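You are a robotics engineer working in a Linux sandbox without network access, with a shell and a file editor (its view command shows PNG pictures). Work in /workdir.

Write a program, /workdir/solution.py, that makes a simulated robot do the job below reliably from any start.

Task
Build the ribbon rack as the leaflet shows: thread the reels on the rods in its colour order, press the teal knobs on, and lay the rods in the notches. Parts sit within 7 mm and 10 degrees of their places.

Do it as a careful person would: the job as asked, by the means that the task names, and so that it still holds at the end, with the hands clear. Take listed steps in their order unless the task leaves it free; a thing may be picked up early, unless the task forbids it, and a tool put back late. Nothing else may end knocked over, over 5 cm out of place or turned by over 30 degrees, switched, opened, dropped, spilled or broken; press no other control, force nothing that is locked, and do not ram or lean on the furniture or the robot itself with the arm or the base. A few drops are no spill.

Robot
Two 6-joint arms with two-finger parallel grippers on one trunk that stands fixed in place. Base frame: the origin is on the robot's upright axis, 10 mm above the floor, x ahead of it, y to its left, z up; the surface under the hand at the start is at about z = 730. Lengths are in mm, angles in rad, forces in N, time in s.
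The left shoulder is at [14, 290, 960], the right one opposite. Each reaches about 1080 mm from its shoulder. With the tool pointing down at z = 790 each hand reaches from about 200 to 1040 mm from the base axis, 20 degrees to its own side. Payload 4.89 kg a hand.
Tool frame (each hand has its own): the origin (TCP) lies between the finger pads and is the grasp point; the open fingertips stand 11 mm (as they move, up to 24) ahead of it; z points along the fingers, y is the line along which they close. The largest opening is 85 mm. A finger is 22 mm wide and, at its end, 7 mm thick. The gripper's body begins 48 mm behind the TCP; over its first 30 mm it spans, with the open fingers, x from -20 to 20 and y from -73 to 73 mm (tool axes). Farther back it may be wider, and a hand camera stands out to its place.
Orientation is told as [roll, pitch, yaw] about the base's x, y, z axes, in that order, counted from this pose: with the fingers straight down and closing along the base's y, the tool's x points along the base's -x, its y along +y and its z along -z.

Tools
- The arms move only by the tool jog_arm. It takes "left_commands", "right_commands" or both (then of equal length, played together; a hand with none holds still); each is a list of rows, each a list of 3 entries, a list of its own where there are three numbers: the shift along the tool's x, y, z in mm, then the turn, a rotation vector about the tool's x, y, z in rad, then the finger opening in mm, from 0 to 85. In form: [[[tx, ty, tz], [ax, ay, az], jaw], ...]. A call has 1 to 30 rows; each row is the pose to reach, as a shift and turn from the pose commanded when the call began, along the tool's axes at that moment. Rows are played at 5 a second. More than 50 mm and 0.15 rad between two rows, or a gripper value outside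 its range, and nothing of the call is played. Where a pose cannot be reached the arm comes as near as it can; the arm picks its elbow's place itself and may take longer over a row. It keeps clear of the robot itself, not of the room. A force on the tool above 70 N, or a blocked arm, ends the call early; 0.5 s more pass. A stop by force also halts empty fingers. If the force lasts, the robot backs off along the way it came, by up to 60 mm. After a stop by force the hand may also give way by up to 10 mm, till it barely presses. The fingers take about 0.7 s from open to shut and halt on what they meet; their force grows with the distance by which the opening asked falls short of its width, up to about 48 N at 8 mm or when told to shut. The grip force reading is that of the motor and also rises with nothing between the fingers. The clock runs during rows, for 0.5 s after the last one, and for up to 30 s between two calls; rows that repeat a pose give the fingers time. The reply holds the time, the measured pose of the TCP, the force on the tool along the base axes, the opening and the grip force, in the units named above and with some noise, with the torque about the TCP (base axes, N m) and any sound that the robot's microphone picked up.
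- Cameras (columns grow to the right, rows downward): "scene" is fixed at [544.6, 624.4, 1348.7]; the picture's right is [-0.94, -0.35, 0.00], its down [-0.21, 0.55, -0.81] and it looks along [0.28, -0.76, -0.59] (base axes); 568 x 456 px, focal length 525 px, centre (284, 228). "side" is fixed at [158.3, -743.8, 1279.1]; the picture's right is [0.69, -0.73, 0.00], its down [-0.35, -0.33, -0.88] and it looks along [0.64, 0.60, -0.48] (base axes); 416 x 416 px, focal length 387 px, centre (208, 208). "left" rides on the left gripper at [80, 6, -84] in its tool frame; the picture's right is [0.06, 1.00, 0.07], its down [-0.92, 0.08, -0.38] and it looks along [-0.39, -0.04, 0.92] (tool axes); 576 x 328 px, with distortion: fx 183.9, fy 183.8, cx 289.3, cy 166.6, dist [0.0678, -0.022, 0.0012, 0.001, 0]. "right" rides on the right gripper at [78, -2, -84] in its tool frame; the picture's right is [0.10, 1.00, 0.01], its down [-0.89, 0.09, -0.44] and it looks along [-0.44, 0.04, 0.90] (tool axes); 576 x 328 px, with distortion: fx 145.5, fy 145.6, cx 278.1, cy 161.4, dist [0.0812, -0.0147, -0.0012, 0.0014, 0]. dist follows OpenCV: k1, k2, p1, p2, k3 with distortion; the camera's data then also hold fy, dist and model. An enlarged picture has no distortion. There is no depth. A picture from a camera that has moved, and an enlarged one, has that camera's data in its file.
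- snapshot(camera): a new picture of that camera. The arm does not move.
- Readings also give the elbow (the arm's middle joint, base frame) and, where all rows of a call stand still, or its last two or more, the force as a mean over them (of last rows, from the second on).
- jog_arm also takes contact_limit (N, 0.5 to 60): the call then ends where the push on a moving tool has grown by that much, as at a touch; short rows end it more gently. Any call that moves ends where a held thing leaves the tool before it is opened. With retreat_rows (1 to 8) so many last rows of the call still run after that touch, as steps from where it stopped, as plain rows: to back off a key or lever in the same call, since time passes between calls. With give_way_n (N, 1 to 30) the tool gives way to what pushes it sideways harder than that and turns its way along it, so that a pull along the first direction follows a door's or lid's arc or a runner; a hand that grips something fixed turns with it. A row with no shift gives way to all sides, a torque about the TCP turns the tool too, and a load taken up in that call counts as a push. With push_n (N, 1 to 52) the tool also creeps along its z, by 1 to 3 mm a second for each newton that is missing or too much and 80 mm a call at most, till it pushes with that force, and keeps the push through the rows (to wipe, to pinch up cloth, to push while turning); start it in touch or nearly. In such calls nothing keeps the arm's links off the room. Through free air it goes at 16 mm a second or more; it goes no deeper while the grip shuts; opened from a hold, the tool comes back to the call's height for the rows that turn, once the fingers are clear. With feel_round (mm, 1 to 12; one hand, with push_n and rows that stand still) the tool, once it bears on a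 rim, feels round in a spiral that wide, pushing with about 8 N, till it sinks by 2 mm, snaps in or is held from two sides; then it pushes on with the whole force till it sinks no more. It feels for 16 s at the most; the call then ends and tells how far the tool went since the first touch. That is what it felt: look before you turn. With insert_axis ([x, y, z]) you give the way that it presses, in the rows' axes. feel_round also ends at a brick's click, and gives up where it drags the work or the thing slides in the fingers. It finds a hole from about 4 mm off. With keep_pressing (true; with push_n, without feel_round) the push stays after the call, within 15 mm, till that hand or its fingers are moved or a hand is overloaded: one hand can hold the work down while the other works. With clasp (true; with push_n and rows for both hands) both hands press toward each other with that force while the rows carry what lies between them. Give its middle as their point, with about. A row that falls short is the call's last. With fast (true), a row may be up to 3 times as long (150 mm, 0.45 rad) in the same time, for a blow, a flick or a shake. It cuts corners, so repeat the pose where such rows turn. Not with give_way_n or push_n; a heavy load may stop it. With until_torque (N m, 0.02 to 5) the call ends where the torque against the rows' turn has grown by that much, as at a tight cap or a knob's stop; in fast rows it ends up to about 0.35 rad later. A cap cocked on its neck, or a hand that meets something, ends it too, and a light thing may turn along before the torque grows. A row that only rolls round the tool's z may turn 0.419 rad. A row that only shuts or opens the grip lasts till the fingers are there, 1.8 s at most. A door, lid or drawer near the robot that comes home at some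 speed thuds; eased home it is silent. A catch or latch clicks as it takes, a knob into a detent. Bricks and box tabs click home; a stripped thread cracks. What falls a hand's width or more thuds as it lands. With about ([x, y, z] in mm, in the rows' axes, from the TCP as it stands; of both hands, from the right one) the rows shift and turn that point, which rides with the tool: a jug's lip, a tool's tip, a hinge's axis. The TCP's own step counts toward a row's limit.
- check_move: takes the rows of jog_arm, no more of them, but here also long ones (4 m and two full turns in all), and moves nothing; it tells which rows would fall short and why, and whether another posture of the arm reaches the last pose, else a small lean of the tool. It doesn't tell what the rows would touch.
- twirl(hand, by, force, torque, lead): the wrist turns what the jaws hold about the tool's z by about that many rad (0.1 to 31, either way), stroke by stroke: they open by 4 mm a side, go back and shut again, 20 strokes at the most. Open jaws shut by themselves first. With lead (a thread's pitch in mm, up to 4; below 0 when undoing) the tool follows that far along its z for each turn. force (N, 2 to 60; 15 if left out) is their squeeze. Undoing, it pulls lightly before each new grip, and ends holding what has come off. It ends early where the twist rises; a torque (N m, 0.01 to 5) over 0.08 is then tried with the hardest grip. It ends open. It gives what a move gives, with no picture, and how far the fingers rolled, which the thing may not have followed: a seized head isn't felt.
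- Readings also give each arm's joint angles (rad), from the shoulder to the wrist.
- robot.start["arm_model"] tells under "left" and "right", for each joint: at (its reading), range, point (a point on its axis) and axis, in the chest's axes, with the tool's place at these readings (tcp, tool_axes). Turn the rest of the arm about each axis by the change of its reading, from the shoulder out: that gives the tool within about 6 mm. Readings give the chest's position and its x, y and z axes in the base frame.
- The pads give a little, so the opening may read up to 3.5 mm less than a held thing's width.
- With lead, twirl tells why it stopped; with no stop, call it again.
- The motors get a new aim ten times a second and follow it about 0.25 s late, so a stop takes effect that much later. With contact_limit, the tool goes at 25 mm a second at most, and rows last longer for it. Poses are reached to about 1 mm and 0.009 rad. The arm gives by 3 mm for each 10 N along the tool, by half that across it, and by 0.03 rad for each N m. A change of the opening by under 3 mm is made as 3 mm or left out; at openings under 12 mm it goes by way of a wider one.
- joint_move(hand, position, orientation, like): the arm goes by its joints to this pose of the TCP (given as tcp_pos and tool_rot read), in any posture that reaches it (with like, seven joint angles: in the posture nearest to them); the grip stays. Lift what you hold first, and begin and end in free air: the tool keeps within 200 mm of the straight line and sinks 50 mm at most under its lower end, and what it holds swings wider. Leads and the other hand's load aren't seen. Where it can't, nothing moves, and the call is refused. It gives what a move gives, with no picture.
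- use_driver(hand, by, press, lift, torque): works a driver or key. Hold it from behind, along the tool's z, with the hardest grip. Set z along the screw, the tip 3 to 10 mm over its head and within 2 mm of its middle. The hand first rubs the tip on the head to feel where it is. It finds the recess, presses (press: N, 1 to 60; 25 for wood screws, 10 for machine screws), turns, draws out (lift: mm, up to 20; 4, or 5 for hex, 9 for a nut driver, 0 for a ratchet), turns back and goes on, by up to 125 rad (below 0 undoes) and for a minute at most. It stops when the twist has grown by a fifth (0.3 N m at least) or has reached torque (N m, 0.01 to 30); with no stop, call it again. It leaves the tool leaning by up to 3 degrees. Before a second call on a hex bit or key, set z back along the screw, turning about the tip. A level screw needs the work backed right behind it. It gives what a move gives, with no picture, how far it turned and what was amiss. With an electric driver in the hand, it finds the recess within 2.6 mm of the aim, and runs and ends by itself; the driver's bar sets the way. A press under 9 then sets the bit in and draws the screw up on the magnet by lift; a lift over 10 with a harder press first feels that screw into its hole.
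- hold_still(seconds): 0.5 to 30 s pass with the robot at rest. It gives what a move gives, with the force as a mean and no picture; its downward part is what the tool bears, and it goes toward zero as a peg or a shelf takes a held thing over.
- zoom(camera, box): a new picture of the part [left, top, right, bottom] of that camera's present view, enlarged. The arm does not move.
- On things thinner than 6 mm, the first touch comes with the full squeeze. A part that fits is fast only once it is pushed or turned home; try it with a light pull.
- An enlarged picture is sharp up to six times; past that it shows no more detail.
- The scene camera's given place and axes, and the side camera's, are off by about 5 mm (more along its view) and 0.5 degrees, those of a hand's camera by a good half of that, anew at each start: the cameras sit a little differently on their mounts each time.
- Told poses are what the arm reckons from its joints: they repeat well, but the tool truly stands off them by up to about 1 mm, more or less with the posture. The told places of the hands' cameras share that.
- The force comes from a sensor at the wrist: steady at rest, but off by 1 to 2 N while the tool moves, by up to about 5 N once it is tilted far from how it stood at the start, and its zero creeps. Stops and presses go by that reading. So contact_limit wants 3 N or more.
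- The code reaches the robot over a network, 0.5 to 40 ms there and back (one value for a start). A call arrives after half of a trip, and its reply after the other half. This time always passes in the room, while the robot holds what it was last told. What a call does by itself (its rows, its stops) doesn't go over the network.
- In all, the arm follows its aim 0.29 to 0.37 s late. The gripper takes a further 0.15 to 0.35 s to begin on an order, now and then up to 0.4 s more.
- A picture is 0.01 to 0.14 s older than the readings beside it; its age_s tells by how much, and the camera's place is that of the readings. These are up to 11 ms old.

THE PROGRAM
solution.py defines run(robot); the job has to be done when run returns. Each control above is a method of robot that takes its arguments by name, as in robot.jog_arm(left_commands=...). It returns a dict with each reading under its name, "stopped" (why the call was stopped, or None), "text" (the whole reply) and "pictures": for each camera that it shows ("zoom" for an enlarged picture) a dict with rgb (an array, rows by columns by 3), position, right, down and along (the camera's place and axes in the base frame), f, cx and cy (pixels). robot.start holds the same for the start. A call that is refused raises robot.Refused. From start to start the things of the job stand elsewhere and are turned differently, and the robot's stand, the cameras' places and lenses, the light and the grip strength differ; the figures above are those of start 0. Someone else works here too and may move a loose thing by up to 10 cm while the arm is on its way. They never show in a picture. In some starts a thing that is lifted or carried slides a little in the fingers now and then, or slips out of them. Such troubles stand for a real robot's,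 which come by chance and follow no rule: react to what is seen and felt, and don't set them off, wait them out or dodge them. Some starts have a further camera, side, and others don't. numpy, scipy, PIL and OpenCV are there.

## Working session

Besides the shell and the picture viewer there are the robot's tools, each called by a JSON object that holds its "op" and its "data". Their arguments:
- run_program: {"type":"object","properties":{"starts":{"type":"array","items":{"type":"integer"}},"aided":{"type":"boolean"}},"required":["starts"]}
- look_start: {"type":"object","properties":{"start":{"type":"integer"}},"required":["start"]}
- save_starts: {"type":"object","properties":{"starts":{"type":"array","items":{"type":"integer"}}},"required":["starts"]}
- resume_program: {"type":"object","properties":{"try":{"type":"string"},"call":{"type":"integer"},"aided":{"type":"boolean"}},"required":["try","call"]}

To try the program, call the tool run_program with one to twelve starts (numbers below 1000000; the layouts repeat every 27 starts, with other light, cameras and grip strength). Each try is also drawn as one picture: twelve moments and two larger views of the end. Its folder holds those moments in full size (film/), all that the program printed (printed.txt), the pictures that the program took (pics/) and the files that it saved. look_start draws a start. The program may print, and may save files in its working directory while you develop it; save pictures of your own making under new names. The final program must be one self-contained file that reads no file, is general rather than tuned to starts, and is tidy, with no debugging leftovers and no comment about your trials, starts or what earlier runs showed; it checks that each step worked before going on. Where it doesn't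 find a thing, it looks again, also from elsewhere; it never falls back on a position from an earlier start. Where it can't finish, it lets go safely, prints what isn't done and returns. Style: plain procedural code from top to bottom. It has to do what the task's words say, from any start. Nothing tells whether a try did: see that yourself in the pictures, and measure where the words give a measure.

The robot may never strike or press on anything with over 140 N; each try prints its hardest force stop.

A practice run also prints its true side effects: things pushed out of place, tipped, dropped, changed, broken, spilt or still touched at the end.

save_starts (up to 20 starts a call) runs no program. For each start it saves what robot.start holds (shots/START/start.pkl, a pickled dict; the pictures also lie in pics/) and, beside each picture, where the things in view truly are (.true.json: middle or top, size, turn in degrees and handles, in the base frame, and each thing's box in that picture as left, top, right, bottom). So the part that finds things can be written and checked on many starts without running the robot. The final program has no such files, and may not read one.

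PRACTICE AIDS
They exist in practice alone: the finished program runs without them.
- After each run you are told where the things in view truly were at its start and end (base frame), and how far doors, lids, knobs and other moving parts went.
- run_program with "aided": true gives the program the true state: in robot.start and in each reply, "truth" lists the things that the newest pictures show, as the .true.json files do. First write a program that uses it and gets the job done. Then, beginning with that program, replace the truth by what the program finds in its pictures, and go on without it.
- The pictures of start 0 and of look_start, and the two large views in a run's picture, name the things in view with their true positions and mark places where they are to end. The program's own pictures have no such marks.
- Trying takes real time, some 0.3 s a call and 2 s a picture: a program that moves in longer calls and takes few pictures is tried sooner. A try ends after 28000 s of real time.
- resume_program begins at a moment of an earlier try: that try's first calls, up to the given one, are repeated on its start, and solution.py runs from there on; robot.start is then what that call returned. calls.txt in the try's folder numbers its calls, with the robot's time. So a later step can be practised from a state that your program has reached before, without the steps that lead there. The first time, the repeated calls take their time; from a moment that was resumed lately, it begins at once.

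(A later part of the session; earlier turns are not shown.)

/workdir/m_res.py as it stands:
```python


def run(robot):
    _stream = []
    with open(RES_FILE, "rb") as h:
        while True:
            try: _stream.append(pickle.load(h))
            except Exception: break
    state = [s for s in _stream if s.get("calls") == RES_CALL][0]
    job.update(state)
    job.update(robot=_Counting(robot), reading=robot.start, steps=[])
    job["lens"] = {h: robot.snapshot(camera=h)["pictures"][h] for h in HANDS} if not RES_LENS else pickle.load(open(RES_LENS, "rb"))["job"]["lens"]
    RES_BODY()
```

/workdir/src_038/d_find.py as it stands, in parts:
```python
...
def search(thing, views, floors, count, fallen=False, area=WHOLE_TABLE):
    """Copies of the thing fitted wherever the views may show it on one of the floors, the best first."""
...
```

{"op": "run_program", "data": {"starts": [84,86,87,88,89,90,91,92,93,94,95,96], "aided": true}}

```text
start 84: the program ran to its end; ended at 827 s after 506 calls; force stops 0; side effects: none; picture: runs/039_start84/film.png
truly, at the start (base frame, mm): ribbon rack base middle [720.0, 6.0, 747.0], turned 55.0 degrees; rack side middle [742.0, 310.0, 795.0], turned 106.0 degrees; reel rod middle [869.0, 395.0, 749.0], turned -80.0 degrees; pink twine reel middle [619.0, -195.0, 755.0], turned 151.0 degrees; yellow twine reel middle [586.0, 275.0, 755.0], turned 103.0 degrees; green twine reel middle [542.0, 159.0, 755.0], turned 97.0 degrees; blue twine reel middle [839.0, -318.0, 755.0], turned -35.0 degrees; purple twine reel middle [754.0, -341.0, 755.0], turned 112.0 degrees; red twine reel middle [651.0, 328.0, 755.0], turned -157.0 degrees; rack side middle [790.0, -224.0, 795.0], turned 113.0 degrees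; reel rod middle [766.0, -279.0, 816.0], turned -79.0 degrees; blue ribbon reel middle [591.0, -290.0, 755.0], turned 33.0 degrees; red ribbon reel middle [620.0, 410.0, 752.0], turned -70.0 degrees; yellow ribbon reel middle [621.0, -393.0, 755.0], turned 162.0 degrees; purple ribbon reel middle [755.0, 158.0, 747.0], turned 21.0 degrees; pink ribbon reel middle [562.0, -156.0, 747.0], turned -90.0 degrees
truly, at the end (base frame, mm): ribbon rack base middle [721.0, 5.0, 747.0], turned 55.0 degrees; rack side middle [756.0, 55.0, 791.0], turned 145.0 degrees; reel rod middle [689.0, 17.0, 825.0], turned -35.0 degrees; pink twine reel middle [726.0, -48.0, 792.0], turned 145.0 degrees; yellow twine reel middle [735.0, -34.0, 792.0], turned -35.0 degrees; green twine reel middle [745.0, -20.0, 792.0], turned -35.0 degrees; blue twine reel middle [755.0, -6.0, 792.0], turned -35.0 degrees; purple twine reel middle [765.0, 9.0, 792.0], turned 143.0 degrees; red twine reel middle [775.0, 23.0, 792.0], turned 145.0 degrees; rack side middle [687.0, -44.0, 791.0], turned 145.0 degrees; reel rod middle [745.0, -20.0, 793.0], turned -35.0 degrees; blue ribbon reel middle [669.0, -12.0, 824.0], turned -35.0 degrees; red ribbon reel middle [679.0, 2.0, 824.0], turned 145.0 degrees; yellow ribbon reel middle [689.0, 17.0, 824.0], turned -35.0 degrees; purple ribbon reel middle [699.0, 32.0, 824.0], turned -35.0 degrees; pink ribbon reel middle [709.0, 46.0, 824.0], turned 145.0 degrees
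Trouble: the yellow ribbon reel is not where it was expected
Trouble: the twine rod slipped out of the fingers
The ribbon rack is built.

start 86: the program ran to its end; ended at 749 s after 462 calls; force stops 0; side effects: none; picture: runs/039_start86/film.png
truly, at the start (base frame, mm): ribbon rack base middle [708.0, -68.0, 755.0], turned -70.0 degrees; rack side middle [834.0, 176.0, 804.0], turned 90.0 degrees; reel rod middle [838.0, 66.0, 826.0], turned -111.0 degrees; pink twine reel middle [706.0, 322.0, 755.0], turned -1.0 degrees; yellow twine reel middle [799.0, -492.0, 763.0], turned -76.0 degrees; green twine reel middle [691.0, -474.0, 763.0], turned -167.0 degrees; blue twine reel middle [583.0, -413.0, 763.0], turned 1.0 degrees; purple twine reel middle [547.0, 199.0, 759.0], turned -95.0 degrees; red twine reel middle [693.0, 271.0, 763.0], turned -21.0 degrees; rack side middle [815.0, -394.0, 804.0], turned 76.0 degrees; reel rod middle [725.0, -220.0, 818.0], turned -113.0 degrees; blue ribbon reel middle [636.0, 168.0, 763.0], turned 96.0 degrees; red ribbon reel middle [762.0, -441.0, 763.0], turned -78.0 degrees; yellow ribbon reel middle [539.0, -266.0, 755.0], turned 71.0 degrees; purple ribbon reel middle [581.0, 128.0, 763.0], turned 76.0 degrees; pink ribbon reel middle [794.0, 259.0, 763.0], turned 154.0 degrees
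truly, at the end (base frame, mm): ribbon rack base middle [708.0, -68.0, 755.0], turned -70.0 degrees; rack side middle [687.0, -9.0, 800.0], turned 20.0 degrees; reel rod middle [737.0, -48.0, 835.0], turned -160.0 degrees; pink twine reel middle [661.0, -38.0, 801.0], turned 20.0 degrees; yellow twine reel middle [667.0, -54.0, 801.0], turned -161.0 degrees; green twine reel middle [674.0, -74.0, 801.0], turned 20.0 degrees; blue twine reel middle [680.0, -90.0, 801.0], turned -160.0 degrees; purple twine reel middle [686.0, -106.0, 801.0], turned 20.0 degrees; red twine reel middle [691.0, -122.0, 801.0], turned 21.0 degrees; rack side middle [730.0, -127.0, 800.0], turned 20.0 degrees; reel rod middle [673.0, -72.0, 802.0], turned 20.0 degrees; blue ribbon reel middle [725.0, -14.0, 834.0], turned 20.0 degrees; red ribbon reel middle [731.0, -30.0, 834.0], turned 20.0 degrees; yellow ribbon reel middle [738.0, -50.0, 834.0], turned 20.0 degrees; purple ribbon reel middle [744.0, -66.0, 834.0], turned 20.0 degrees; pink ribbon reel middle [750.0, -82.0, 834.0], turned 20.0 degrees
The ribbon rack is built.

start 87: the program ran to its end; ended at 748 s after 463 calls; force stops 0; side effects: none; picture: runs/039_start87/film.png
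truly, at the start (base frame, mm): ribbon rack base middle [768.0, -36.0, 753.0], turned -85.0 degrees; rack side middle [902.0, 188.0, 803.0], turned 75.0 degrees; reel rod middle [665.0, 74.0, 817.0], turned -96.0 degrees; pink twine reel middle [747.0, 327.0, 761.0], turned -27.0 degrees; yellow twine reel middle [871.0, -435.0, 761.0], turned -6.0 degrees; green twine reel middle [887.0, 79.0, 761.0], turned -66.0 degrees; blue twine reel middle [745.0, -336.0, 761.0], turned -3.0 degrees; purple twine reel middle [638.0, 206.0, 761.0], turned 143.0 degrees; red twine reel middle [949.0, -352.0, 758.0], turned 58.0 degrees; rack side middle [893.0, -327.0, 803.0], turned 94.0 degrees; reel rod middle [846.0, -506.0, 817.0], turned 2.0 degrees; blue ribbon reel middle [607.0, -323.0, 759.0], turned 101.0 degrees; red ribbon reel middle [832.0, -269.0, 761.0], turned -68.0 degrees; yellow ribbon reel middle [843.0, 259.0, 761.0], turned 44.0 degrees; purple ribbon reel middle [736.0, 238.0, 761.0], turned -13.0 degrees; pink ribbon reel middle [758.0, 142.0, 761.0], turned -173.0 degrees
truly, at the end (base frame, mm): ribbon rack base middle [768.0, -37.0, 753.0], turned -85.0 degrees; rack side middle [763.0, 27.0, 799.0], turned 5.0 degrees; reel rod middle [732.0, -30.0, 800.0], turned 5.0 degrees; pink twine reel middle [729.0, 7.0, 799.0], turned 5.0 degrees; yellow twine reel middle [730.0, -11.0, 799.0], turned -175.0 degrees; green twine reel middle [732.0, -32.0, 799.0], turned 5.0 degrees; blue twine reel middle [733.0, -49.0, 799.0], turned -175.0 degrees; purple twine reel middle [735.0, -67.0, 799.0], turned -175.0 degrees; red twine reel middle [736.0, -84.0, 799.0], turned -175.0 degrees; rack side middle [773.0, -100.0, 799.0], turned 5.0 degrees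; reel rod middle [802.0, -26.0, 834.0], turned -175.0 degrees; blue ribbon reel middle [799.0, 11.0, 833.0], turned -175.0 degrees; red ribbon reel middle [800.0, -7.0, 833.0], turned 5.0 degrees; yellow ribbon reel middle [802.0, -27.0, 833.0], turned -175.0 degrees; purple ribbon reel middle [804.0, -45.0, 833.0], turned -175.0 degrees; pink ribbon reel middle [805.0, -62.0, 833.0], turned 5.0 degrees
The ribbon rack is built.

start 88: the program ran to its end; ended at 729 s after 454 calls; force stops 0; side effects: none; picture: runs/039_start88/film.png
truly, at the start (base frame, mm): ribbon rack base middle [648.0, 71.0, 752.0], turned 120.0 degrees; rack side middle [736.0, 325.0, 803.0], turned 98.0 degrees; reel rod middle [675.0, 359.0, 824.0], turned -95.0 degrees; pink twine reel middle [520.0, 65.0, 752.0], turned 11.0 degrees; yellow twine reel middle [559.0, 290.0, 760.0], turned -141.0 degrees; green twine reel middle [476.0, 392.0, 760.0], turned -63.0 degrees; blue twine reel middle [500.0, -376.0, 756.0], turned 80.0 degrees; purple twine reel middle [614.0, -333.0, 760.0], turned -72.0 degrees; red twine reel middle [737.0, -368.0, 752.0], turned -174.0 degrees; rack side middle [781.0, -219.0, 803.0], turned 95.0 degrees; reel rod middle [693.0, -19.0, 764.0], turned -11.0 degrees; blue ribbon reel middle [603.0, -117.0, 760.0], turned -54.0 degrees; red ribbon reel middle [491.0, 257.0, 760.0], turned -125.0 degrees; yellow ribbon reel middle [675.0, 414.0, 760.0], turned 142.0 degrees; purple ribbon reel middle [706.0, -316.0, 760.0], turned 108.0 degrees; pink ribbon reel middle [644.0, -203.0, 760.0], turned 15.0 degrees
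truly, at the end (base frame, mm): ribbon rack base middle [649.0, 71.0, 752.0], turned 120.0 degrees; rack side middle [617.0, 126.0, 798.0], turned -150.0 degrees; reel rod middle [623.0, 45.0, 834.0], turned -150.0 degrees; pink twine reel middle [703.0, 48.0, 799.0], turned 30.0 degrees; yellow twine reel middle [694.0, 63.0, 799.0], turned 21.0 degrees; green twine reel middle [684.0, 81.0, 799.0], turned 30.0 degrees; blue twine reel middle [675.0, 97.0, 799.0], turned -150.0 degrees; purple twine reel middle [666.0, 112.0, 799.0], turned 30.0 degrees; red twine reel middle [657.0, 128.0, 799.0], turned 30.0 degrees; rack side middle [681.0, 15.0, 798.0], turned -150.0 degrees; reel rod middle [685.0, 80.0, 800.0], turned 30.0 degrees; blue ribbon reel middle [642.0, 13.0, 833.0], turned -150.0 degrees; red ribbon reel middle [633.0, 28.0, 833.0], turned -150.0 degrees; yellow ribbon reel middle [623.0, 47.0, 833.0], turned 30.0 degrees; purple ribbon reel middle [614.0, 62.0, 833.0], turned -150.0 degrees; pink ribbon reel middle [605.0, 78.0, 833.0], turned 30.0 degrees
The ribbon rack is built.

start 89: the program ran to its end; ended at 766 s after 479 calls; force stops 0; side effects: none; picture: runs/039_start89/film.png
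truly, at the start (base frame, mm): ribbon rack base middle [712.0, 107.0, 739.0], turned -91.0 degrees; rack side middle [795.0, 394.0, 790.0], turned 88.0 degrees; reel rod middle [658.0, 392.0, 811.0], turned -22.0 degrees; pink twine reel middle [770.0, -65.0, 747.0], turned -35.0 degrees; yellow twine reel middle [615.0, -16.0, 739.0], turned -2.0 degrees; green twine reel middle [756.0, 332.0, 747.0], turned 43.0 degrees; blue twine reel middle [530.0, 481.0, 747.0], turned 4.0 degrees; purple twine reel middle [541.0, 263.0, 739.0], turned -27.0 degrees; red twine reel middle [700.0, -13.0, 743.0], turned -66.0 degrees; rack side middle [832.0, -113.0, 790.0], turned 108.0 degrees; reel rod middle [875.0, -188.0, 811.0], turned 34.0 degrees; blue ribbon reel middle [700.0, -150.0, 747.0], turned 159.0 degrees; red ribbon reel middle [637.0, 320.0, 747.0], turned -125.0 degrees; yellow ribbon reel middle [761.0, -252.0, 747.0], turned 50.0 degrees; purple ribbon reel middle [524.0, 334.0, 747.0], turned 48.0 degrees; pink ribbon reel middle [674.0, 469.0, 747.0], turned -178.0 degrees
truly, at the end (base frame, mm): ribbon rack base middle [714.0, 107.0, 739.0], turned -92.0 degrees; rack side middle [717.0, 170.0, 785.0], turned -2.0 degrees; reel rod middle [680.0, 116.0, 787.0], turned 177.0 degrees; pink twine reel middle [682.0, 153.0, 786.0], turned 177.0 degrees; yellow twine reel middle [681.0, 136.0, 786.0], turned 177.0 degrees; green twine reel middle [680.0, 117.0, 786.0], turned 176.0 degrees; blue twine reel middle [679.0, 97.0, 786.0], turned 177.0 degrees; purple twine reel middle [679.0, 79.0, 786.0], turned 178.0 degrees; red twine reel middle [678.0, 62.0, 786.0], turned 178.0 degrees; rack side middle [711.0, 44.0, 785.0], turned -2.0 degrees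; reel rod middle [749.0, 114.0, 821.0], turned 177.0 degrees; blue ribbon reel middle [751.0, 151.0, 820.0], turned -2.0 degrees; red ribbon reel middle [750.0, 134.0, 820.0], turned -3.0 degrees; yellow ribbon reel middle [749.0, 112.0, 820.0], turned 177.0 degrees; purple ribbon reel middle [748.0, 95.0, 820.0], turned 177.0 degrees; pink ribbon reel middle [747.0, 77.0, 820.0], turned 177.0 degrees
The ribbon rack is built.

start 90: the program ran to its end; ended at 767 s after 483 calls; force stops 0; side effects: none; picture: runs/039_start90/film.png
truly, at the start (base frame, mm): ribbon rack base middle [600.0, 36.0, 742.0], turned 160.0 degrees; rack side middle [692.0, 328.0, 791.0], turned 105.0 degrees; reel rod middle [522.0, 190.0, 812.0], turned -116.0 degrees; pink twine reel middle [548.0, 299.0, 750.0], turned -68.0 degrees; yellow twine reel middle [470.0, -380.0, 747.0], turned 83.0 degrees; green twine reel middle [446.0, 227.0, 750.0], turned 144.0 degrees; blue twine reel middle [740.0, -124.0, 750.0], turned -146.0 degrees; purple twine reel middle [471.0, 165.0, 750.0], turned -136.0 degrees; red twine reel middle [526.0, -274.0, 750.0], turned 134.0 degrees; rack side middle [737.0, -237.0, 791.0], turned 96.0 degrees; reel rod middle [665.0, -192.0, 812.0], turned 151.0 degrees; blue ribbon reel middle [479.0, -185.0, 750.0], turned 41.0 degrees; red ribbon reel middle [758.0, 350.0, 742.0], turned 159.0 degrees; yellow ribbon reel middle [609.0, -274.0, 750.0], turned -75.0 degrees; purple ribbon reel middle [619.0, 404.0, 750.0], turned -62.0 degrees; pink ribbon reel middle [599.0, -343.0, 750.0], turned -166.0 degrees
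truly, at the end (base frame, mm): ribbon rack base middle [599.0, 36.0, 742.0], turned 160.0 degrees; rack side middle [541.0, 57.0, 787.0], turned -110.0 degrees; reel rod middle [620.0, 65.0, 788.0], turned -110.0 degrees; pink twine reel middle [653.0, 53.0, 787.0], turned -110.0 degrees; yellow twine reel middle [637.0, 59.0, 787.0], turned -110.0 degrees; green twine reel middle [618.0, 66.0, 787.0], turned 70.0 degrees; blue twine reel middle [602.0, 72.0, 787.0], turned -110.0 degrees; purple twine reel middle [586.0, 78.0, 787.0], turned -110.0 degrees; red twine reel middle [570.0, 84.0, 787.0], turned 70.0 degrees; rack side middle [657.0, 14.0, 787.0], turned -110.0 degrees; reel rod middle [596.0, 1.0, 822.0], turned -110.0 degrees; blue ribbon reel middle [630.0, -11.0, 821.0], turned 70.0 degrees; red ribbon reel middle [614.0, -5.0, 821.0], turned 70.0 degrees; yellow ribbon reel middle [594.0, 2.0, 821.0], turned -110.0 degrees; purple ribbon reel middle [578.0, 8.0, 821.0], turned -110.0 degrees; pink ribbon reel middle [562.0, 14.0, 821.0], turned -110.0 degrees
Trouble: the pink twine reel is not where it was expected
The ribbon rack is built.

start 91: the program ran to its end; ended at 803 s after 561 calls; force stops 0; side effects: none; picture: runs/039_start91/film.png
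truly, at the start (base frame, mm): ribbon rack base middle [771.0, 52.0, 748.0], turned 12.0 degrees; rack side middle [876.0, 353.0, 800.0], turned 96.0 degrees; reel rod middle [762.0, 276.0, 822.0], turned -17.0 degrees; pink twine reel middle [936.0, 380.0, 753.0], turned -148.0 degrees; yellow twine reel middle [920.0, -296.0, 756.0], turned -67.0 degrees; green twine reel middle [842.0, -291.0, 756.0], turned -34.0 degrees; blue twine reel middle [661.0, 229.0, 756.0], turned 53.0 degrees; purple twine reel middle [781.0, 398.0, 756.0], turned -108.0 degrees; red twine reel middle [736.0, -154.0, 756.0], turned -141.0 degrees; rack side middle [902.0, -190.0, 800.0], turned 97.0 degrees; reel rod middle [773.0, -196.0, 822.0], turned 106.0 degrees; blue ribbon reel middle [624.0, -199.0, 756.0], turned -161.0 degrees; red ribbon reel middle [600.0, 406.0, 756.0], turned -67.0 degrees; yellow ribbon reel middle [943.0, -181.0, 756.0], turned -149.0 degrees; purple ribbon reel middle [677.0, 452.0, 756.0], turned -109.0 degrees; pink ribbon reel middle [635.0, -128.0, 756.0], turned 99.0 degrees
truly, at the end (base frame, mm): ribbon rack base middle [772.0, 52.0, 748.0], turned 12.0 degrees; rack side middle [836.0, 66.0, 795.0], turned 102.0 degrees; reel rod middle [770.0, 14.0, 797.0], turned 102.0 degrees; pink twine reel middle [733.0, 6.0, 796.0], turned -78.0 degrees; yellow twine reel middle [750.0, 10.0, 796.0], turned 102.0 degrees; green twine reel middle [771.0, 15.0, 796.0], turned 102.0 degrees; blue twine reel middle [789.0, 18.0, 796.0], turned -78.0 degrees; purple twine reel middle [807.0, 22.0, 796.0], turned 102.0 degrees; red twine reel middle [824.0, 26.0, 796.0], turned 102.0 degrees; rack side middle [708.0, 38.0, 795.0], turned 102.0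 degrees; reel rod middle [756.0, 86.0, 832.0], turned 102.0 degrees; blue ribbon reel middle [719.0, 78.0, 831.0], turned -78.0 degrees; red ribbon reel middle [737.0, 82.0, 831.0], turned -78.0 degrees; yellow ribbon reel middle [757.0, 86.0, 831.0], turned -78.0 degrees; purple ribbon reel middle [775.0, 90.0, 831.0], turned -78.0 degrees; pink ribbon reel middle [793.0, 93.0, 831.0], turned 102.0 degrees
Trouble: the first knob is not where it was expected
The ribbon rack is built.

start 92: the program ran to its end; ended at 997 s after 787 calls; force stops 0; side effects: rr knob0 on the floor; rr twine pink on the floor; rr twine green on the floor; rr twine blue on the floor; picture: runs/039_start92/film.png
truly, at the start (base frame, mm): ribbon rack base middle [694.0, 65.0, 745.0], turned 23.0 degrees; rack side middle [693.0, 344.0, 795.0], turned 106.0 degrees; reel rod middle [443.0, 297.0, 817.0], turned -86.0 degrees; pink twine reel middle [542.0, 296.0, 752.0], turned 85.0 degrees; yellow twine reel middle [480.0, 226.0, 752.0], turned -36.0 degrees; green twine reel middle [559.0, -315.0, 752.0], turned 117.0 degrees; blue twine reel middle [813.0, -244.0, 752.0], turned -140.0 degrees; purple twine reel middle [731.0, -249.0, 752.0], turned 60.0 degrees; red twine reel middle [534.0, 193.0, 752.0], turned 112.0 degrees; rack side middle [775.0, -198.0, 795.0], turned 94.0 degrees; reel rod middle [608.0, -112.0, 817.0], turned 58.0 degrees; blue ribbon reel middle [698.0, -344.0, 749.0], turned 56.0 degrees; red ribbon reel middle [780.0, 337.0, 750.0], turned 117.0 degrees; yellow ribbon reel middle [722.0, -90.0, 752.0], turned -144.0 degrees; purple ribbon reel middle [640.0, 456.0, 752.0], turned 114.0 degrees; pink ribbon reel middle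 [621.0, -252.0, 752.0], turned -51.0 degrees
truly, at the end (base frame, mm): 
Trouble: the green twine reel is not where it was expected
Trouble: the base is not where it was expected
Trouble: the twine rod slipped out of the fingers
Trouble: the twine rod is nowhere to be seen
Trouble: the twine rod is nowhere to be seen
Trouble: the twine rod is nowhere to be seen
Trouble: the twine rod is nowhere to be seen
Not done: lay the twine rod into its notches

start 93: the program ran to its end; ended at 861 s after 529 calls; force stops 0; side effects: none; picture: runs/039_start93/film.png
truly, at the start (base frame, mm): ribbon rack base middle [673.0, 97.0, 752.0], turned -141.0 degrees; rack side middle [794.0, 414.0, 800.0], turned 111.0 degrees; reel rod middle [592.0, 336.0, 821.0], turned 99.0 degrees; pink twine reel middle [549.0, 219.0, 752.0], turned -124.0 degrees; yellow twine reel middle [784.0, -223.0, 759.0], turned -78.0 degrees; green twine reel middle [525.0, 449.0, 756.0], turned -162.0 degrees; blue twine reel middle [671.0, -63.0, 759.0], turned 47.0 degrees; purple twine reel middle [738.0, 512.0, 759.0], turned -149.0 degrees; red twine reel middle [573.0, -250.0, 759.0], turned -89.0 degrees; rack side middle [844.0, -172.0, 800.0], turned 85.0 degrees; reel rod middle [876.0, -113.0, 821.0], turned 76.0 degrees; blue ribbon reel middle [729.0, -274.0, 759.0], turned 43.0 degrees; red ribbon reel middle [633.0, 256.0, 759.0], turned -125.0 degrees; yellow ribbon reel middle [713.0, 276.0, 759.0], turned -139.0 degrees; purple ribbon reel middle [870.0, 368.0, 757.0], turned 158.0 degrees; pink ribbon reel middle [626.0, -124.0, 759.0], turned 70.0 degrees
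truly, at the end (base frame, mm): ribbon rack base middle [674.0, 97.0, 752.0], turned -141.0 degrees; rack side middle [721.0, 136.0, 796.0], turned -51.0 degrees; reel rod middle [702.0, 77.0, 830.0], turned 129.0 degrees; pink twine reel middle [688.0, 153.0, 796.0], turned 129.0 degrees; yellow twine reel middle [674.0, 142.0, 796.0], turned -51.0 degrees; green twine reel middle [659.0, 130.0, 796.0], turned 129.0 degrees; blue twine reel middle [645.0, 119.0, 796.0], turned 129.0 degrees; purple twine reel middle [632.0, 108.0, 796.0], turned 129.0 degrees; red twine reel middle [619.0, 98.0, 796.0], turned -51.0 degrees; rack side middle [626.0, 59.0, 796.0], turned -51.0 degrees; reel rod middle [660.0, 131.0, 797.0], turned 129.0 degrees; blue ribbon reel middle [729.0, 100.0, 829.0], turned -51.0 degrees; red ribbon reel middle [716.0, 89.0, 829.0], turned 129.0 degrees; yellow ribbon reel middle [701.0, 76.0, 829.0], turned 129.0 degrees; purple ribbon reel middle [687.0, 66.0, 829.0], turned 129.0 degrees; pink ribbon reel middle [674.0, 55.0, 829.0], turned -51.0 degrees
Trouble: the second side slipped out of the fingers
The ribbon rack is built.

start 94: the program ran to its end; ended at 836 s after 535 calls; force stops 0; side effects: none; picture: runs/039_start94/film.png
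truly, at the start (base frame, mm): ribbon rack base middle [806.0, -4.0, 739.0], turned 102.0 degrees; rack side middle [852.0, 265.0, 789.0], turned 88.0 degrees; reel rod middle [707.0, 152.0, 811.0], turned 33.0 degrees; pink twine reel middle [677.0, -417.0, 747.0], turned -41.0 degrees; yellow twine reel middle [592.0, 202.0, 747.0], turned 143.0 degrees; green twine reel middle [556.0, 370.0, 739.0], turned 15.0 degrees; blue twine reel middle [722.0, -384.0, 747.0], turned 78.0 degrees; purple twine reel middle [752.0, 215.0, 747.0], turned 64.0 degrees; red twine reel middle [726.0, -194.0, 747.0], turned -143.0 degrees; rack side middle [884.0, -241.0, 789.0], turned 106.0 degrees; reel rod middle [899.0, -145.0, 811.0], turned -43.0 degrees; blue ribbon reel middle [616.0, -290.0, 744.0], turned 78.0 degrees; red ribbon reel middle [778.0, -280.0, 747.0], turned 55.0 degrees; yellow ribbon reel middle [669.0, 211.0, 747.0], turned 46.0 degrees; purple ribbon reel middle [641.0, 386.0, 747.0], turned 81.0 degrees; pink ribbon reel middle [722.0, 372.0, 747.0], turned 159.0 degrees
truly, at the end (base frame, mm): ribbon rack base middle [806.0, -3.0, 739.0], turned 102.0 degrees; rack side middle [793.0, 60.0, 785.0], turned -168.0 degrees; reel rod middle [774.0, -19.0, 821.0], turned -168.0 degrees; pink twine reel middle [851.0, -41.0, 785.0], turned -168.0 degrees; yellow twine reel middle [847.0, -23.0, 785.0], turned -168.0 degrees; green twine reel middle [843.0, -3.0, 785.0], turned -168.0 degrees; blue twine reel middle [839.0, 15.0, 785.0], turned 12.0 degrees; purple twine reel middle [835.0, 32.0, 785.0], turned -168.0 degrees; red twine reel middle [832.0, 49.0, 785.0], turned 12.0 degrees; rack side middle [820.0, -65.0, 785.0], turned -168.0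 degrees; reel rod middle [843.0, -4.0, 786.0], turned -168.0 degrees; blue ribbon reel middle [782.0, -55.0, 820.0], turned 12.0 degrees; red ribbon reel middle [778.0, -38.0, 820.0], turned 12.0 degrees; yellow ribbon reel middle [774.0, -17.0, 820.0], turned 12.0 degrees; purple ribbon reel middle [770.0, 0.0, 820.0], turned -168.0 degrees; pink ribbon reel middle [767.0, 17.0, 820.0], turned 12.0 degrees
Trouble: the pink ribbon reel slipped out of the fingers
Trouble: the red twine reel is not where it was expected
Trouble: there is no room to put the twine rod in its place
The ribbon rack is built.

start 95: the program ran to its end; ended at 802 s after 494 calls; force stops 0; side effects: none; picture: runs/039_start95/film.png
truly, at the start (base frame, mm): ribbon rack base middle [777.0, 79.0, 744.0], turned 118.0 degrees; rack side middle [813.0, 359.0, 795.0], turned 89.0 degrees; reel rod middle [767.0, 385.0, 817.0], turned 71.0 degrees; pink twine reel middle [658.0, 221.0, 748.0], turned 92.0 degrees; yellow twine reel middle [609.0, -70.0, 749.0], turned -127.0 degrees; green twine reel middle [524.0, 467.0, 750.0], turned -122.0 degrees; blue twine reel middle [575.0, 315.0, 752.0], turned -2.0 degrees; purple twine reel middle [660.0, -115.0, 752.0], turned -107.0 degrees; red twine reel middle [869.0, -83.0, 752.0], turned -16.0 degrees; rack side middle [843.0, -154.0, 795.0], turned 104.0 degrees; reel rod middle [782.0, -75.0, 817.0], turned 44.0 degrees; blue ribbon reel middle [603.0, -345.0, 750.0], turned 178.0 degrees; red ribbon reel middle [732.0, 269.0, 752.0], turned -161.0 degrees; yellow ribbon reel middle [797.0, -322.0, 744.0], turned -13.0 degrees; purple ribbon reel middle [615.0, -165.0, 752.0], turned -160.0 degrees;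 pink ribbon reel middle [687.0, 324.0, 752.0], turned 160.0 degrees
truly, at the end (base frame, mm): ribbon rack base middle [778.0, 79.0, 744.0], turned 118.0 degrees; rack side middle [748.0, 136.0, 791.0], turned -152.0 degrees; reel rod middle [751.0, 55.0, 827.0], turned -152.0 degrees; pink twine reel middle [831.0, 55.0, 791.0], turned -152.0 degrees; yellow twine reel middle [823.0, 71.0, 791.0], turned -152.0 degrees; green twine reel middle [813.0, 89.0, 791.0], turned 28.0 degrees; blue twine reel middle [804.0, 105.0, 791.0], turned 28.0 degrees; purple twine reel middle [796.0, 121.0, 791.0], turned 28.0 degrees; red twine reel middle [787.0, 137.0, 791.0], turned 28.0 degrees; rack side middle [808.0, 23.0, 791.0], turned -152.0 degrees; reel rod middle [813.0, 88.0, 793.0], turned -152.0 degrees; blue ribbon reel middle [769.0, 22.0, 826.0], turned -152.0 degrees; red ribbon reel middle [761.0, 37.0, 826.0], turned -152.0 degrees; yellow ribbon reel middle [751.0, 56.0, 826.0], turned 28.0 degrees; purple ribbon reel middle [742.0, 72.0, 826.0], turned -151.0 degrees; pink ribbon reel middle [734.0, 88.0, 826.0], turned -152.0 degrees
Trouble: the ribbon rod slipped out of the fingers
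The ribbon rack is built.

start 96: the program ran to its end; ended at 1072 s after 820 calls; force stops 1, the hardest at 70 N; side effects: rr rod0 on the floor; rr twine pink on the floor; rr twine yellow on the floor; rr twine blue on the floor; rr twine purple on the floor; rr twine red on the floor; picture: runs/039_start96/film.png
truly, at the start (base frame, mm): ribbon rack base middle [759.0, -74.0, 749.0], turned -174.0 degrees; rack side middle [809.0, 218.0, 800.0], turned 92.0 degrees; reel rod middle [637.0, 436.0, 750.0], turned -168.0 degrees; pink twine reel middle [803.0, 91.0, 755.0], turned 66.0 degrees; yellow twine reel middle [630.0, -260.0, 757.0], turned -89.0 degrees; green twine reel middle [565.0, 324.0, 757.0], turned -92.0 degrees; blue twine reel middle [831.0, -196.0, 757.0], turned -68.0 degrees; purple twine reel middle [850.0, 252.0, 757.0], turned -119.0 degrees; red twine reel middle [770.0, -264.0, 757.0], turned -67.0 degrees; rack side middle [855.0, -312.0, 800.0], turned -82.0 degrees; reel rod middle [674.0, -403.0, 821.0], turned -31.0 degrees; blue ribbon reel middle [710.0, 332.0, 757.0], turned -90.0 degrees; red ribbon reel middle [613.0, -389.0, 757.0], turned 107.0 degrees; yellow ribbon reel middle [784.0, -460.0, 754.0], turned 90.0 degrees; purple ribbon reel middle [541.0, 204.0, 757.0], turned -162.0 degrees; pink ribbon reel middle [591.0, -198.0, 749.0], turned 127.0 degrees
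truly, at the end (base frame, mm): ribbon rack base middle [759.0, -73.0, 749.0], turned -174.0 degrees; rack side middle [696.0, -80.0, 795.0], turned -83.0 degrees; reel rod middle [-869.0, 709.0, 11.0], turned 111.0 degrees; pink twine reel middle [812.0, -34.0, 19.0], turned -127.0 degrees; yellow twine reel middle [973.0, 2931.0, 9.0], turned -130.0 degrees; green twine reel middle [620.0, 165.0, 757.0], turned -103.0 degrees; blue twine reel middle [894.0, 926.0, 9.0], turned 38.0 degrees; purple twine reel middle [818.0, 8.0, 19.0], turned -94.0 degrees; red twine reel middle [830.0, -72.0, 19.0], turned 1.0 degrees; rack side middle [823.0, -66.0, 795.0], turned -84.0 degrees; reel rod middle [771.0, -106.0, 831.0], turned -83.0 degrees; blue ribbon reel middle [808.0, -102.0, 830.0], turned -83.0 degrees; red ribbon reel middle [791.0, -104.0, 830.0], turned 97.0 degrees; yellow ribbon reel middle [770.0, -107.0, 830.0], turned 97.0 degrees; purple ribbon reel middle [752.0, -109.0, 830.0], turned 97.0 degrees; pink ribbon reel middle [735.0, -111.0, 830.0], turned 97.0 degrees
Trouble: the pink ribbon reel is not where it was expected
Trouble: a knob has come off
Trouble: the twine rod slipped out of the fingers
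Trouble: the twine rod is nowhere to be seen
Trouble: the twine rod is nowhere to be seen
Trouble: the twine rod is nowhere to be seen
Trouble: the twine rod is nowhere to be seen
Not done: lay the twine rod into its notches
```

```bash
cd /workdir; for r in 92 96 84 94; do echo == $r; grep -n "STEP lay_rod ('twine',) 0" -A22 runs/039_start$r/log.txt | cut -c1-190 | sed 's/  */ /g'; done
```

```text
== 92
217: 692.9 STEP lay_rod ('twine',) 0 call 456
218- 692.9 take twine rod right 4.75 [ 606.77 -144.1 744.78] 0.0 -65.0
219- 703.3 place twine rod 0.95 [-0.05 0. -0.01]
220- 703.3 core 0.46 [ 0.16 0.14 -0.03]
221- 707.0 place twine rod 0.92 [-0.12 0.05 -0.03]
222- 707.0 core 0.72 [0.09 0.11 0.02]
223- 710.1 width 38.8 39.11 24.2 [0.44 0.37 0.4 ]
224- 716.8 slipped? 0.63 0.85
225- 716.8 load twine rod 0.85 [-2.57 0.35 3.65] [0.22 0.62 0.4 ]
226- 716.8 core 0.72 [ 0.11 -0.15 0.03]
227- 716.8 aside? 0.14 0.14
228- 716.8 place base 0.14 [ 0.17 -0.28 -0. ]
229- 716.8 TROUBLE the base is not where it was expected
230- 716.8 STEP lay_rod ('twine',) 1 call 467
231- 719.8 ! heard: thud
232- 719.8 stop stopped in row 1 (right hand): the held thing left the tool; the commanded pose is now the
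233- 721.2 TROUBLE the twine rod slipped out of the fingers
234- 721.2 STEP lay_rod ('twine',) 2 call 469
235- 745.8 stock [('base', None), ('twine rod', None)]
236- 810.0 stock [('base', None), ('twine rod', None)]
237- 810.0 TROUBLE the twine rod is nowhere to be seen
238- 810.0 STEP lay_rod ('twine',) 3 call 562
239- 871.7 stock [('base', (0.6, [608.0, 99.0, 753.0], 0)), ('twine rod', None)]
== 96
231: 779.6 STEP lay_rod ('twine',) 0 call 493
232- 779.6 take twine rod right 4.16 [575.32 -7.85 739.59] 0.0 -65.0
233- 789.6 place twine rod 0.95 [0.62 0.4 0. ]
234- 789.6 core 0.43 [ 0.4 -0.15 -0.02]
235- 793.3 place twine rod 0.93 [-0.33 -0.12 0.03]
236- 793.3 core 0.56 [ 0.32 -0.12 0.05]
237- 796.7 width 38.9 39.24 19.1 [ 0.28 -0.1 -0.1 ]
238- 798.2 ! heard: pop, thud, thud, thud, thud
239- 798.2 TROUBLE a knob has come off
240- 798.2 STEP lay_rod ('twine',) 1 call 501
241- 799.7 ! heard: thud, thud, thud, thud
242- 799.7 TROUBLE the twine rod slipped out of the fingers
243- 799.7 STEP lay_rod ('twine',) 2 call 502
244- 821.2 stock [('twine rod', None)]
245- 886.7 stock [('twine rod', None)]
246- 886.7 TROUBLE the twine rod is nowhere to be seen
247- 886.7 STEP lay_rod ('twine',) 3 call 595
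248- 948.5 stock [('twine rod', None)]
249- 948.5 TROUBLE the twine rod is nowhere to be seen
250- 948.5 STEP lay_rod ('twine',) 4 call 670
251-1009.9 stock [('twine rod', None)]
252-1009.9 TROUBLE the twine rod is nowhere to be seen
253-1009.9 STEP lay_rod ('twine',) 5 call 745
== 84
220: 737.9 STEP lay_rod ('twine',) 0 call 461
221- 737.9 take twine rod right 6.4 [ 639.48 -111.54 737.75] 0.0 -85.0
222- 749.2 place twine rod 0.93 [-0.88 0.59 0. ]
223- 749.2 core 0.72 [-0.08 0.12 0.01]
224- 753.3 place twine rod 0.85 [0.18 0.06 0.03]
225- 753.3 core 0.58 [-0.52 0.38 0.07]
226- 756.9 width 36.8 37.22 36.5 [-0.6 0.3 -0.51]
227- 758.2 stop stopped in row 3 (right hand): the held thing left the tool; the commanded pose is now the
228- 759.7 TROUBLE the twine rod slipped out of the fingers
229- 759.7 STEP lay_rod ('twine',) 1 call 470
230- 778.2 stock [('twine rod', (0.96, [640.0, -110.0, 739.0], 0))]
231- 778.2 take twine rod right 12.48 [ 640.31 -110.36 738.55] 0.31 -85.0
232- 794.8 place twine rod 0.85 [-0.05 0.54 -0. ]
233- 794.8 core 0.69 [-0.69 -0.55 -0.01]
234- 798.8 place twine rod 0.83 [ 0.31 0.4 -0.01]
235- 798.8 core 0.77 [-0.54 -0.33 0.07]
236- 802.0 width 36.4 37.22 33.3 [-0.24 0.12 0.06]
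237- 808.7 slipped? 0.68 0.83
238- 808.7 load twine rod 0.83 [-3.34 1.2 4.22] [-0.04 0.95 -0.44]
239- 808.7 core 0.74 [ 0.06 -0.08 0.15]
240- 808.7 place base 0.86 [-0.63 -0.55 0.01]
241- 817.3 in [-0.26 0.49 -0.27] [0. 0. 0.] [0.3, 0.5, 0.1]
242- 820.5 place base 0.66 [-0.22 0.13 -0.02]
== 94
234: 771.7 STEP lay_rod ('twine',) 0 call 501
235- 771.7 take twine rod left 25.19 [638.39 -48.47 730.79] 0.0 -65.0
236- 781.0 place twine rod 0.96 [ 1.38 -0.33 -0.01]
237- 781.0 core 0.48 [ 0.14 0.05 -0.02]
238- 784.7 place twine rod 0.92 [-0.38 -0.24 -0.03]
239- 784.7 core 0.73 [-0.01 -0.14 -0.08]
240- 787.7 width 38.9 39.3 18.5 [0.35 0.26 0.89]
241- 788.9 TROUBLE there is no room to put the twine rod in its place
242- 788.9 STEP lay_rod ('twine',) 1 call 509
243- 796.4 load twine rod 0.72 [-0.74 -0.77 0.69] [-0.02 0.23 -0.05]
244- 796.4 core 0.75 [-0.33 -0.37 -3.53]
245- 801.7 stop stopped in row 12 (left hand): the force on the tool changed by as much as was asked; the 
246- 801.7 down [ 0.62 -0.11 -3.02] [-0.2, -1.8, 4.2]
247- 804.8 place twine rod 0.95 [-0.73 -0.66 0.02]
248- 804.8 core 0.5 [-0.54 -0.42 0.04]
249- 804.8 take twine rod left 28.74 [599.36 254.82 737.75] 0.0 -75.0
250- 807.4 place twine rod 0.95 [0.58 0.2 0.02]
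251- 807.4 core 0.65 [-0.24 -0.15 0.05]
252- 811.1 place twine rod 0.84 [-0.3 0.05 0.04]
253- 811.1 core 0.73 [-0.17 -0. 0.06]
254- 814.3 width 38.1 39.3 17.7 [ 0.72 -0.08 0.07]
255- 821.3 load twine rod 0.77 [-0.58 0.25 -0.3 ] [-0.05 -0.65 -0.17]
256- 821.3 core 0.71 [ 0.52 -2.54 0.06]
```

```bash
cd /workdir && cat lk.py; python lk.py 039_start92 716.8:load 716.8:place 707.0; sed -n 458,472p runs/039_start92/calls.txt | cut -c1-260; echo; sed -n 497,504p runs/039_start96/calls.txt | cut -c1-260
```

```text
from dev import *
# lk.py run time[:tag] ...
run=sys.argv[1]; use(run); L=looks(run); ims=[];labs=[]
for a in sys.argv[2:]:
    t,_,tag=a.partition(':')
    for l in L:
        if abs(l['time']-float(t))<0.3 and (tag in l['tag'] or tag in l['thing']['name']):
            v=unslim(l['view']); im=draw(v,[l['found']]); im[~v['valid']]=im[~v['valid']]//2+np.uint8([0,0,40])
            k=420/max(im.shape); ims.append(cv2.resize(im,None,fx=k,fy=k,interpolation=cv2.INTER_AREA if k<1 else cv2.INTER_CUBIC)); labs.append(f"{t} {l['tag']} {l['thing']['name']} {l['found']['match']:.2f}")
mont(ims,'v/a.png',3,labels=labs)
458 703.3 s jog_arm
459 703.3 s zoom
460 707.0 s jog_arm
461 707.0 s zoom
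462 708.9 s jog_arm
463 710.1 s jog_arm
464 711.4 s jog_arm
465 716.8 s jog_arm
466 716.8 s zoom
467 718.8 s zoom
468 719.8 s jog_arm
469 721.2 s jog_arm
470 722.0 s jog_arm
471 723.4 s jog_arm
472 729.4 s jog_arm

497 793.3 s jog_arm
498 793.3 s zoom
499 795.3 s jog_arm
500 796.7 s jog_arm
501 798.2 s jog_arm
502 799.7 s jog_arm
503 800.6 s jog_arm
504 801.5 s jog_arm
```

View /workdir/v/a.png

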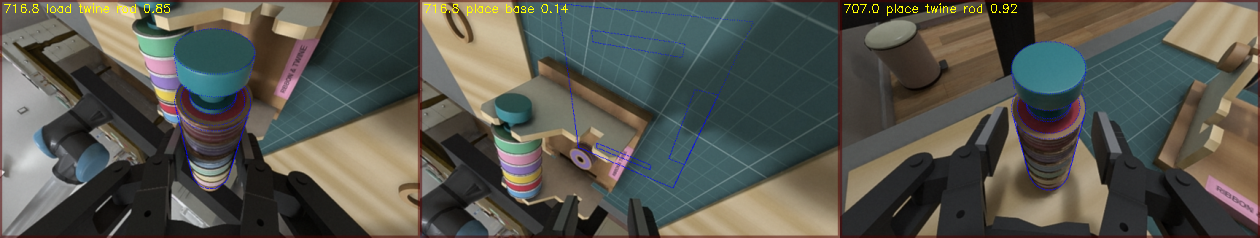

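View /workdir/runs/039_start92/film.png

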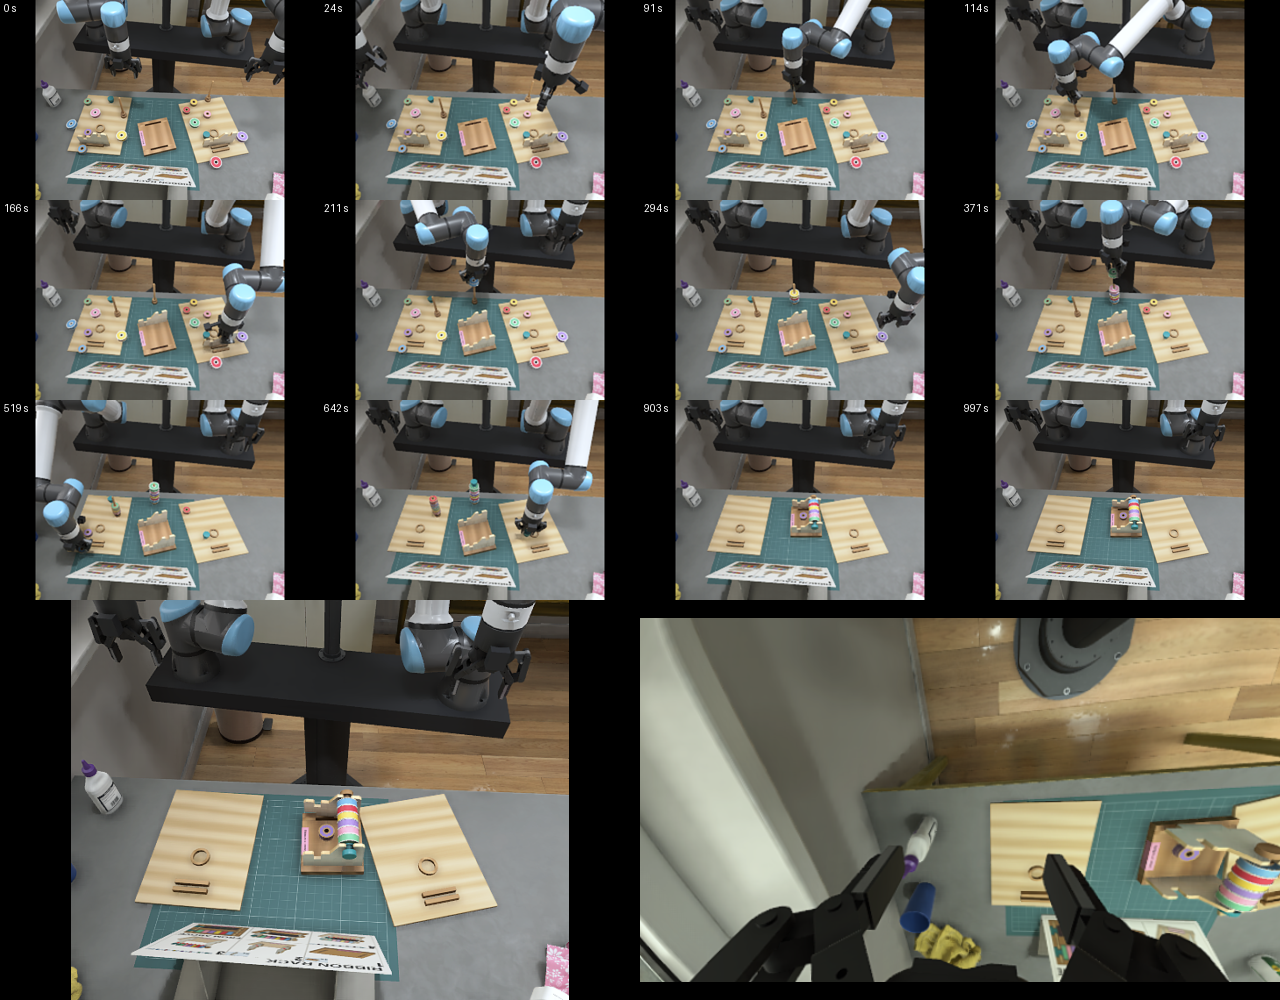

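```bash
cd /workdir && cat res.sh; ls *.py | tr '\n' ' '; grep -h "take twine rod\|take ribbon rod" runs/03[0789]_*/log.txt | awk '$1>600{print $NF}' | sort | uniq -c; grep -h -A8 "STEP lay_rod" runs/03[789]_*/log.txt | grep "slipped?" | wc -l
```

```text
#!/bin/bash
# res.sh RUN CALL bodyfile : builds a solution.py that resumes at a step start
cd /workdir
python - "$@" <<'P'
import sys,glob,re
run,call,body=sys.argv[1:4]
s=''.join(open(f).read() for f in sorted(glob.glob('src/[a-y]_*.py')))+open('dbg.py').read()
s+=re.sub(r'def run\(robot\):.*','',open('src/z_main.py').read(),flags=re.S)
s+=f'\nRES_FILE="/workdir/runs/{run}/states.pkl"; RES_LENS="/workdir/runs/{run}/tour1.pkl"; RES_CALL={call}\n'+open(body).read()+open('m_res.py').read()
open('solution.py','w').write(s)
P
python -m py_compile solution.py
b1.py b2.py b3.py dbg.py dev.py e1.py e10.py e11.py e12.py e13.py e14.py e15.py e16.py e17.py e18.py e19.py e2.py e3.py e4.py e5.py e6.py e7.py e8.py e9.py ed.py fp.py lf.py lf2.py lib0.py lib1.py lk.py m_res.py m_survey.py mc.py mont.py o.py pf.py reg.py reg2.py solution.py st.py t.py t1.py t10.py t11.py t12.py t2.py t20.py t21.py t22.py t23.py t24.py t25.py t26.py t27.py t28.py t3.py t30.py t31.py t32.py t33.py t34.py t35.py t36.py t37.py t38.py t39.py t4.py t40.py t41.py t42.py t43.py t44.py t45.py t5.py t6.py t7.py t8.py t9.py tr.py x1.py x2.py       9 -55.0
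     79 -65.0
      1 -75.0
      4 -85.0
      1 65.0
      1 75.0
31
```

```bash
cd /workdir && python - <<'EOF'
import glob,re
import numpy as np
for d in sorted(glob.glob('runs/03[0789]_*')):
    on=False; out=[]
    for l in open(d+'/log.txt'):
        if 'STEP lay_rod' in l: on=True
        m=re.search(r'load (\w+) rod ([\d.]+) \[(.*?)\]',l)
        if on and m:
            v=np.array(m[3].split(),float)
            if np.linalg.norm(v)>3: out.append(f"{m[1]} {m[2]} {v.round(0)}")
    if out: print(d[5:],out)
EOF
```

```text
030_start53 ['ribbon 0.85 [-2. -1.  4.]', 'twine 0.86 [-1.  2.  5.]']
030_start54 ['twine 0.85 [-3.  0.  5.]']
030_start55 ['ribbon 0.74 [-6.  3.  3.]']
030_start56 ['twine 0.85 [-2. -0.  3.]']
030_start57 ['twine 0.82 [-3.  1.  2.]']
030_start58 ['twine 0.87 [-2.  0.  5.]']
030_start61 ['twine 0.86 [-2.  1.  5.]']
030_start62 ['ribbon 0.8 [0. 0. 6.]', 'twine 0.88 [-2.  1.  7.]']
037_start63 ['twine 0.84 [-4.  1.  1.]']
037_start64 ['ribbon 0.84 [-2.  3.  6.]', 'twine 0.81 [ 5. -0.  1.]']
037_start65 ['ribbon 0.83 [-0.  1.  6.]']
037_start68 ['ribbon 0.84 [-2.  1.  4.]']
037_start70 ['twine 0.87 [-2.  1.  4.]']
037_start74 ['ribbon 0.86 [-2.  1.  6.]', 'twine 0.8 [-2.  0.  9.]']
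037_start75 ['twine 0.88 [-2.  0.  4.]']
038_start73 ['twine 0.88 [-2.  1.  4.]']
038_start76 ['twine 0.81 [ 2. -1.  4.]']
038_start78 ['twine 0.87 [-4.  0.  5.]']
038_start79 ['ribbon 0.86 [-1.  0.  9.]', 'twine 0.85 [-3.  1.  6.]']
038_start80 ['ribbon 0.87 [-0. -2.  7.]']
038_start81 ['twine 0.81 [-2.  1.  5.]']
038_start82 ['twine 0.88 [-3.  1.  2.]']
038_start83 ['ribbon 0.81 [-4.  0.  3.]', 'twine 0.85 [-4.  0.  5.]']
038_start85 ['ribbon 0.83 [-2.  0.  5.]', 'twine 0.87 [-3. -0.  3.]']
039_start84 ['ribbon 0.84 [-0.  0.  7.]', 'twine 0.83 [-3.  1.  4.]']
039_start87 ['ribbon 0.88 [-1. -0.  8.]']
039_start88 ['twine 0.9 [-3.  0.  5.]']
039_start89 ['twine 0.37 [-36.   1.  16.]', 'twine 0.58 [-3. -3.  4.]']
039_start91 ['twine 0.85 [-3.  1.  3.]']
039_start92 ['twine 0.85 [-3.  0.  4.]']
039_start95 ['twine 0.84 [-3.  1.  4.]']
```

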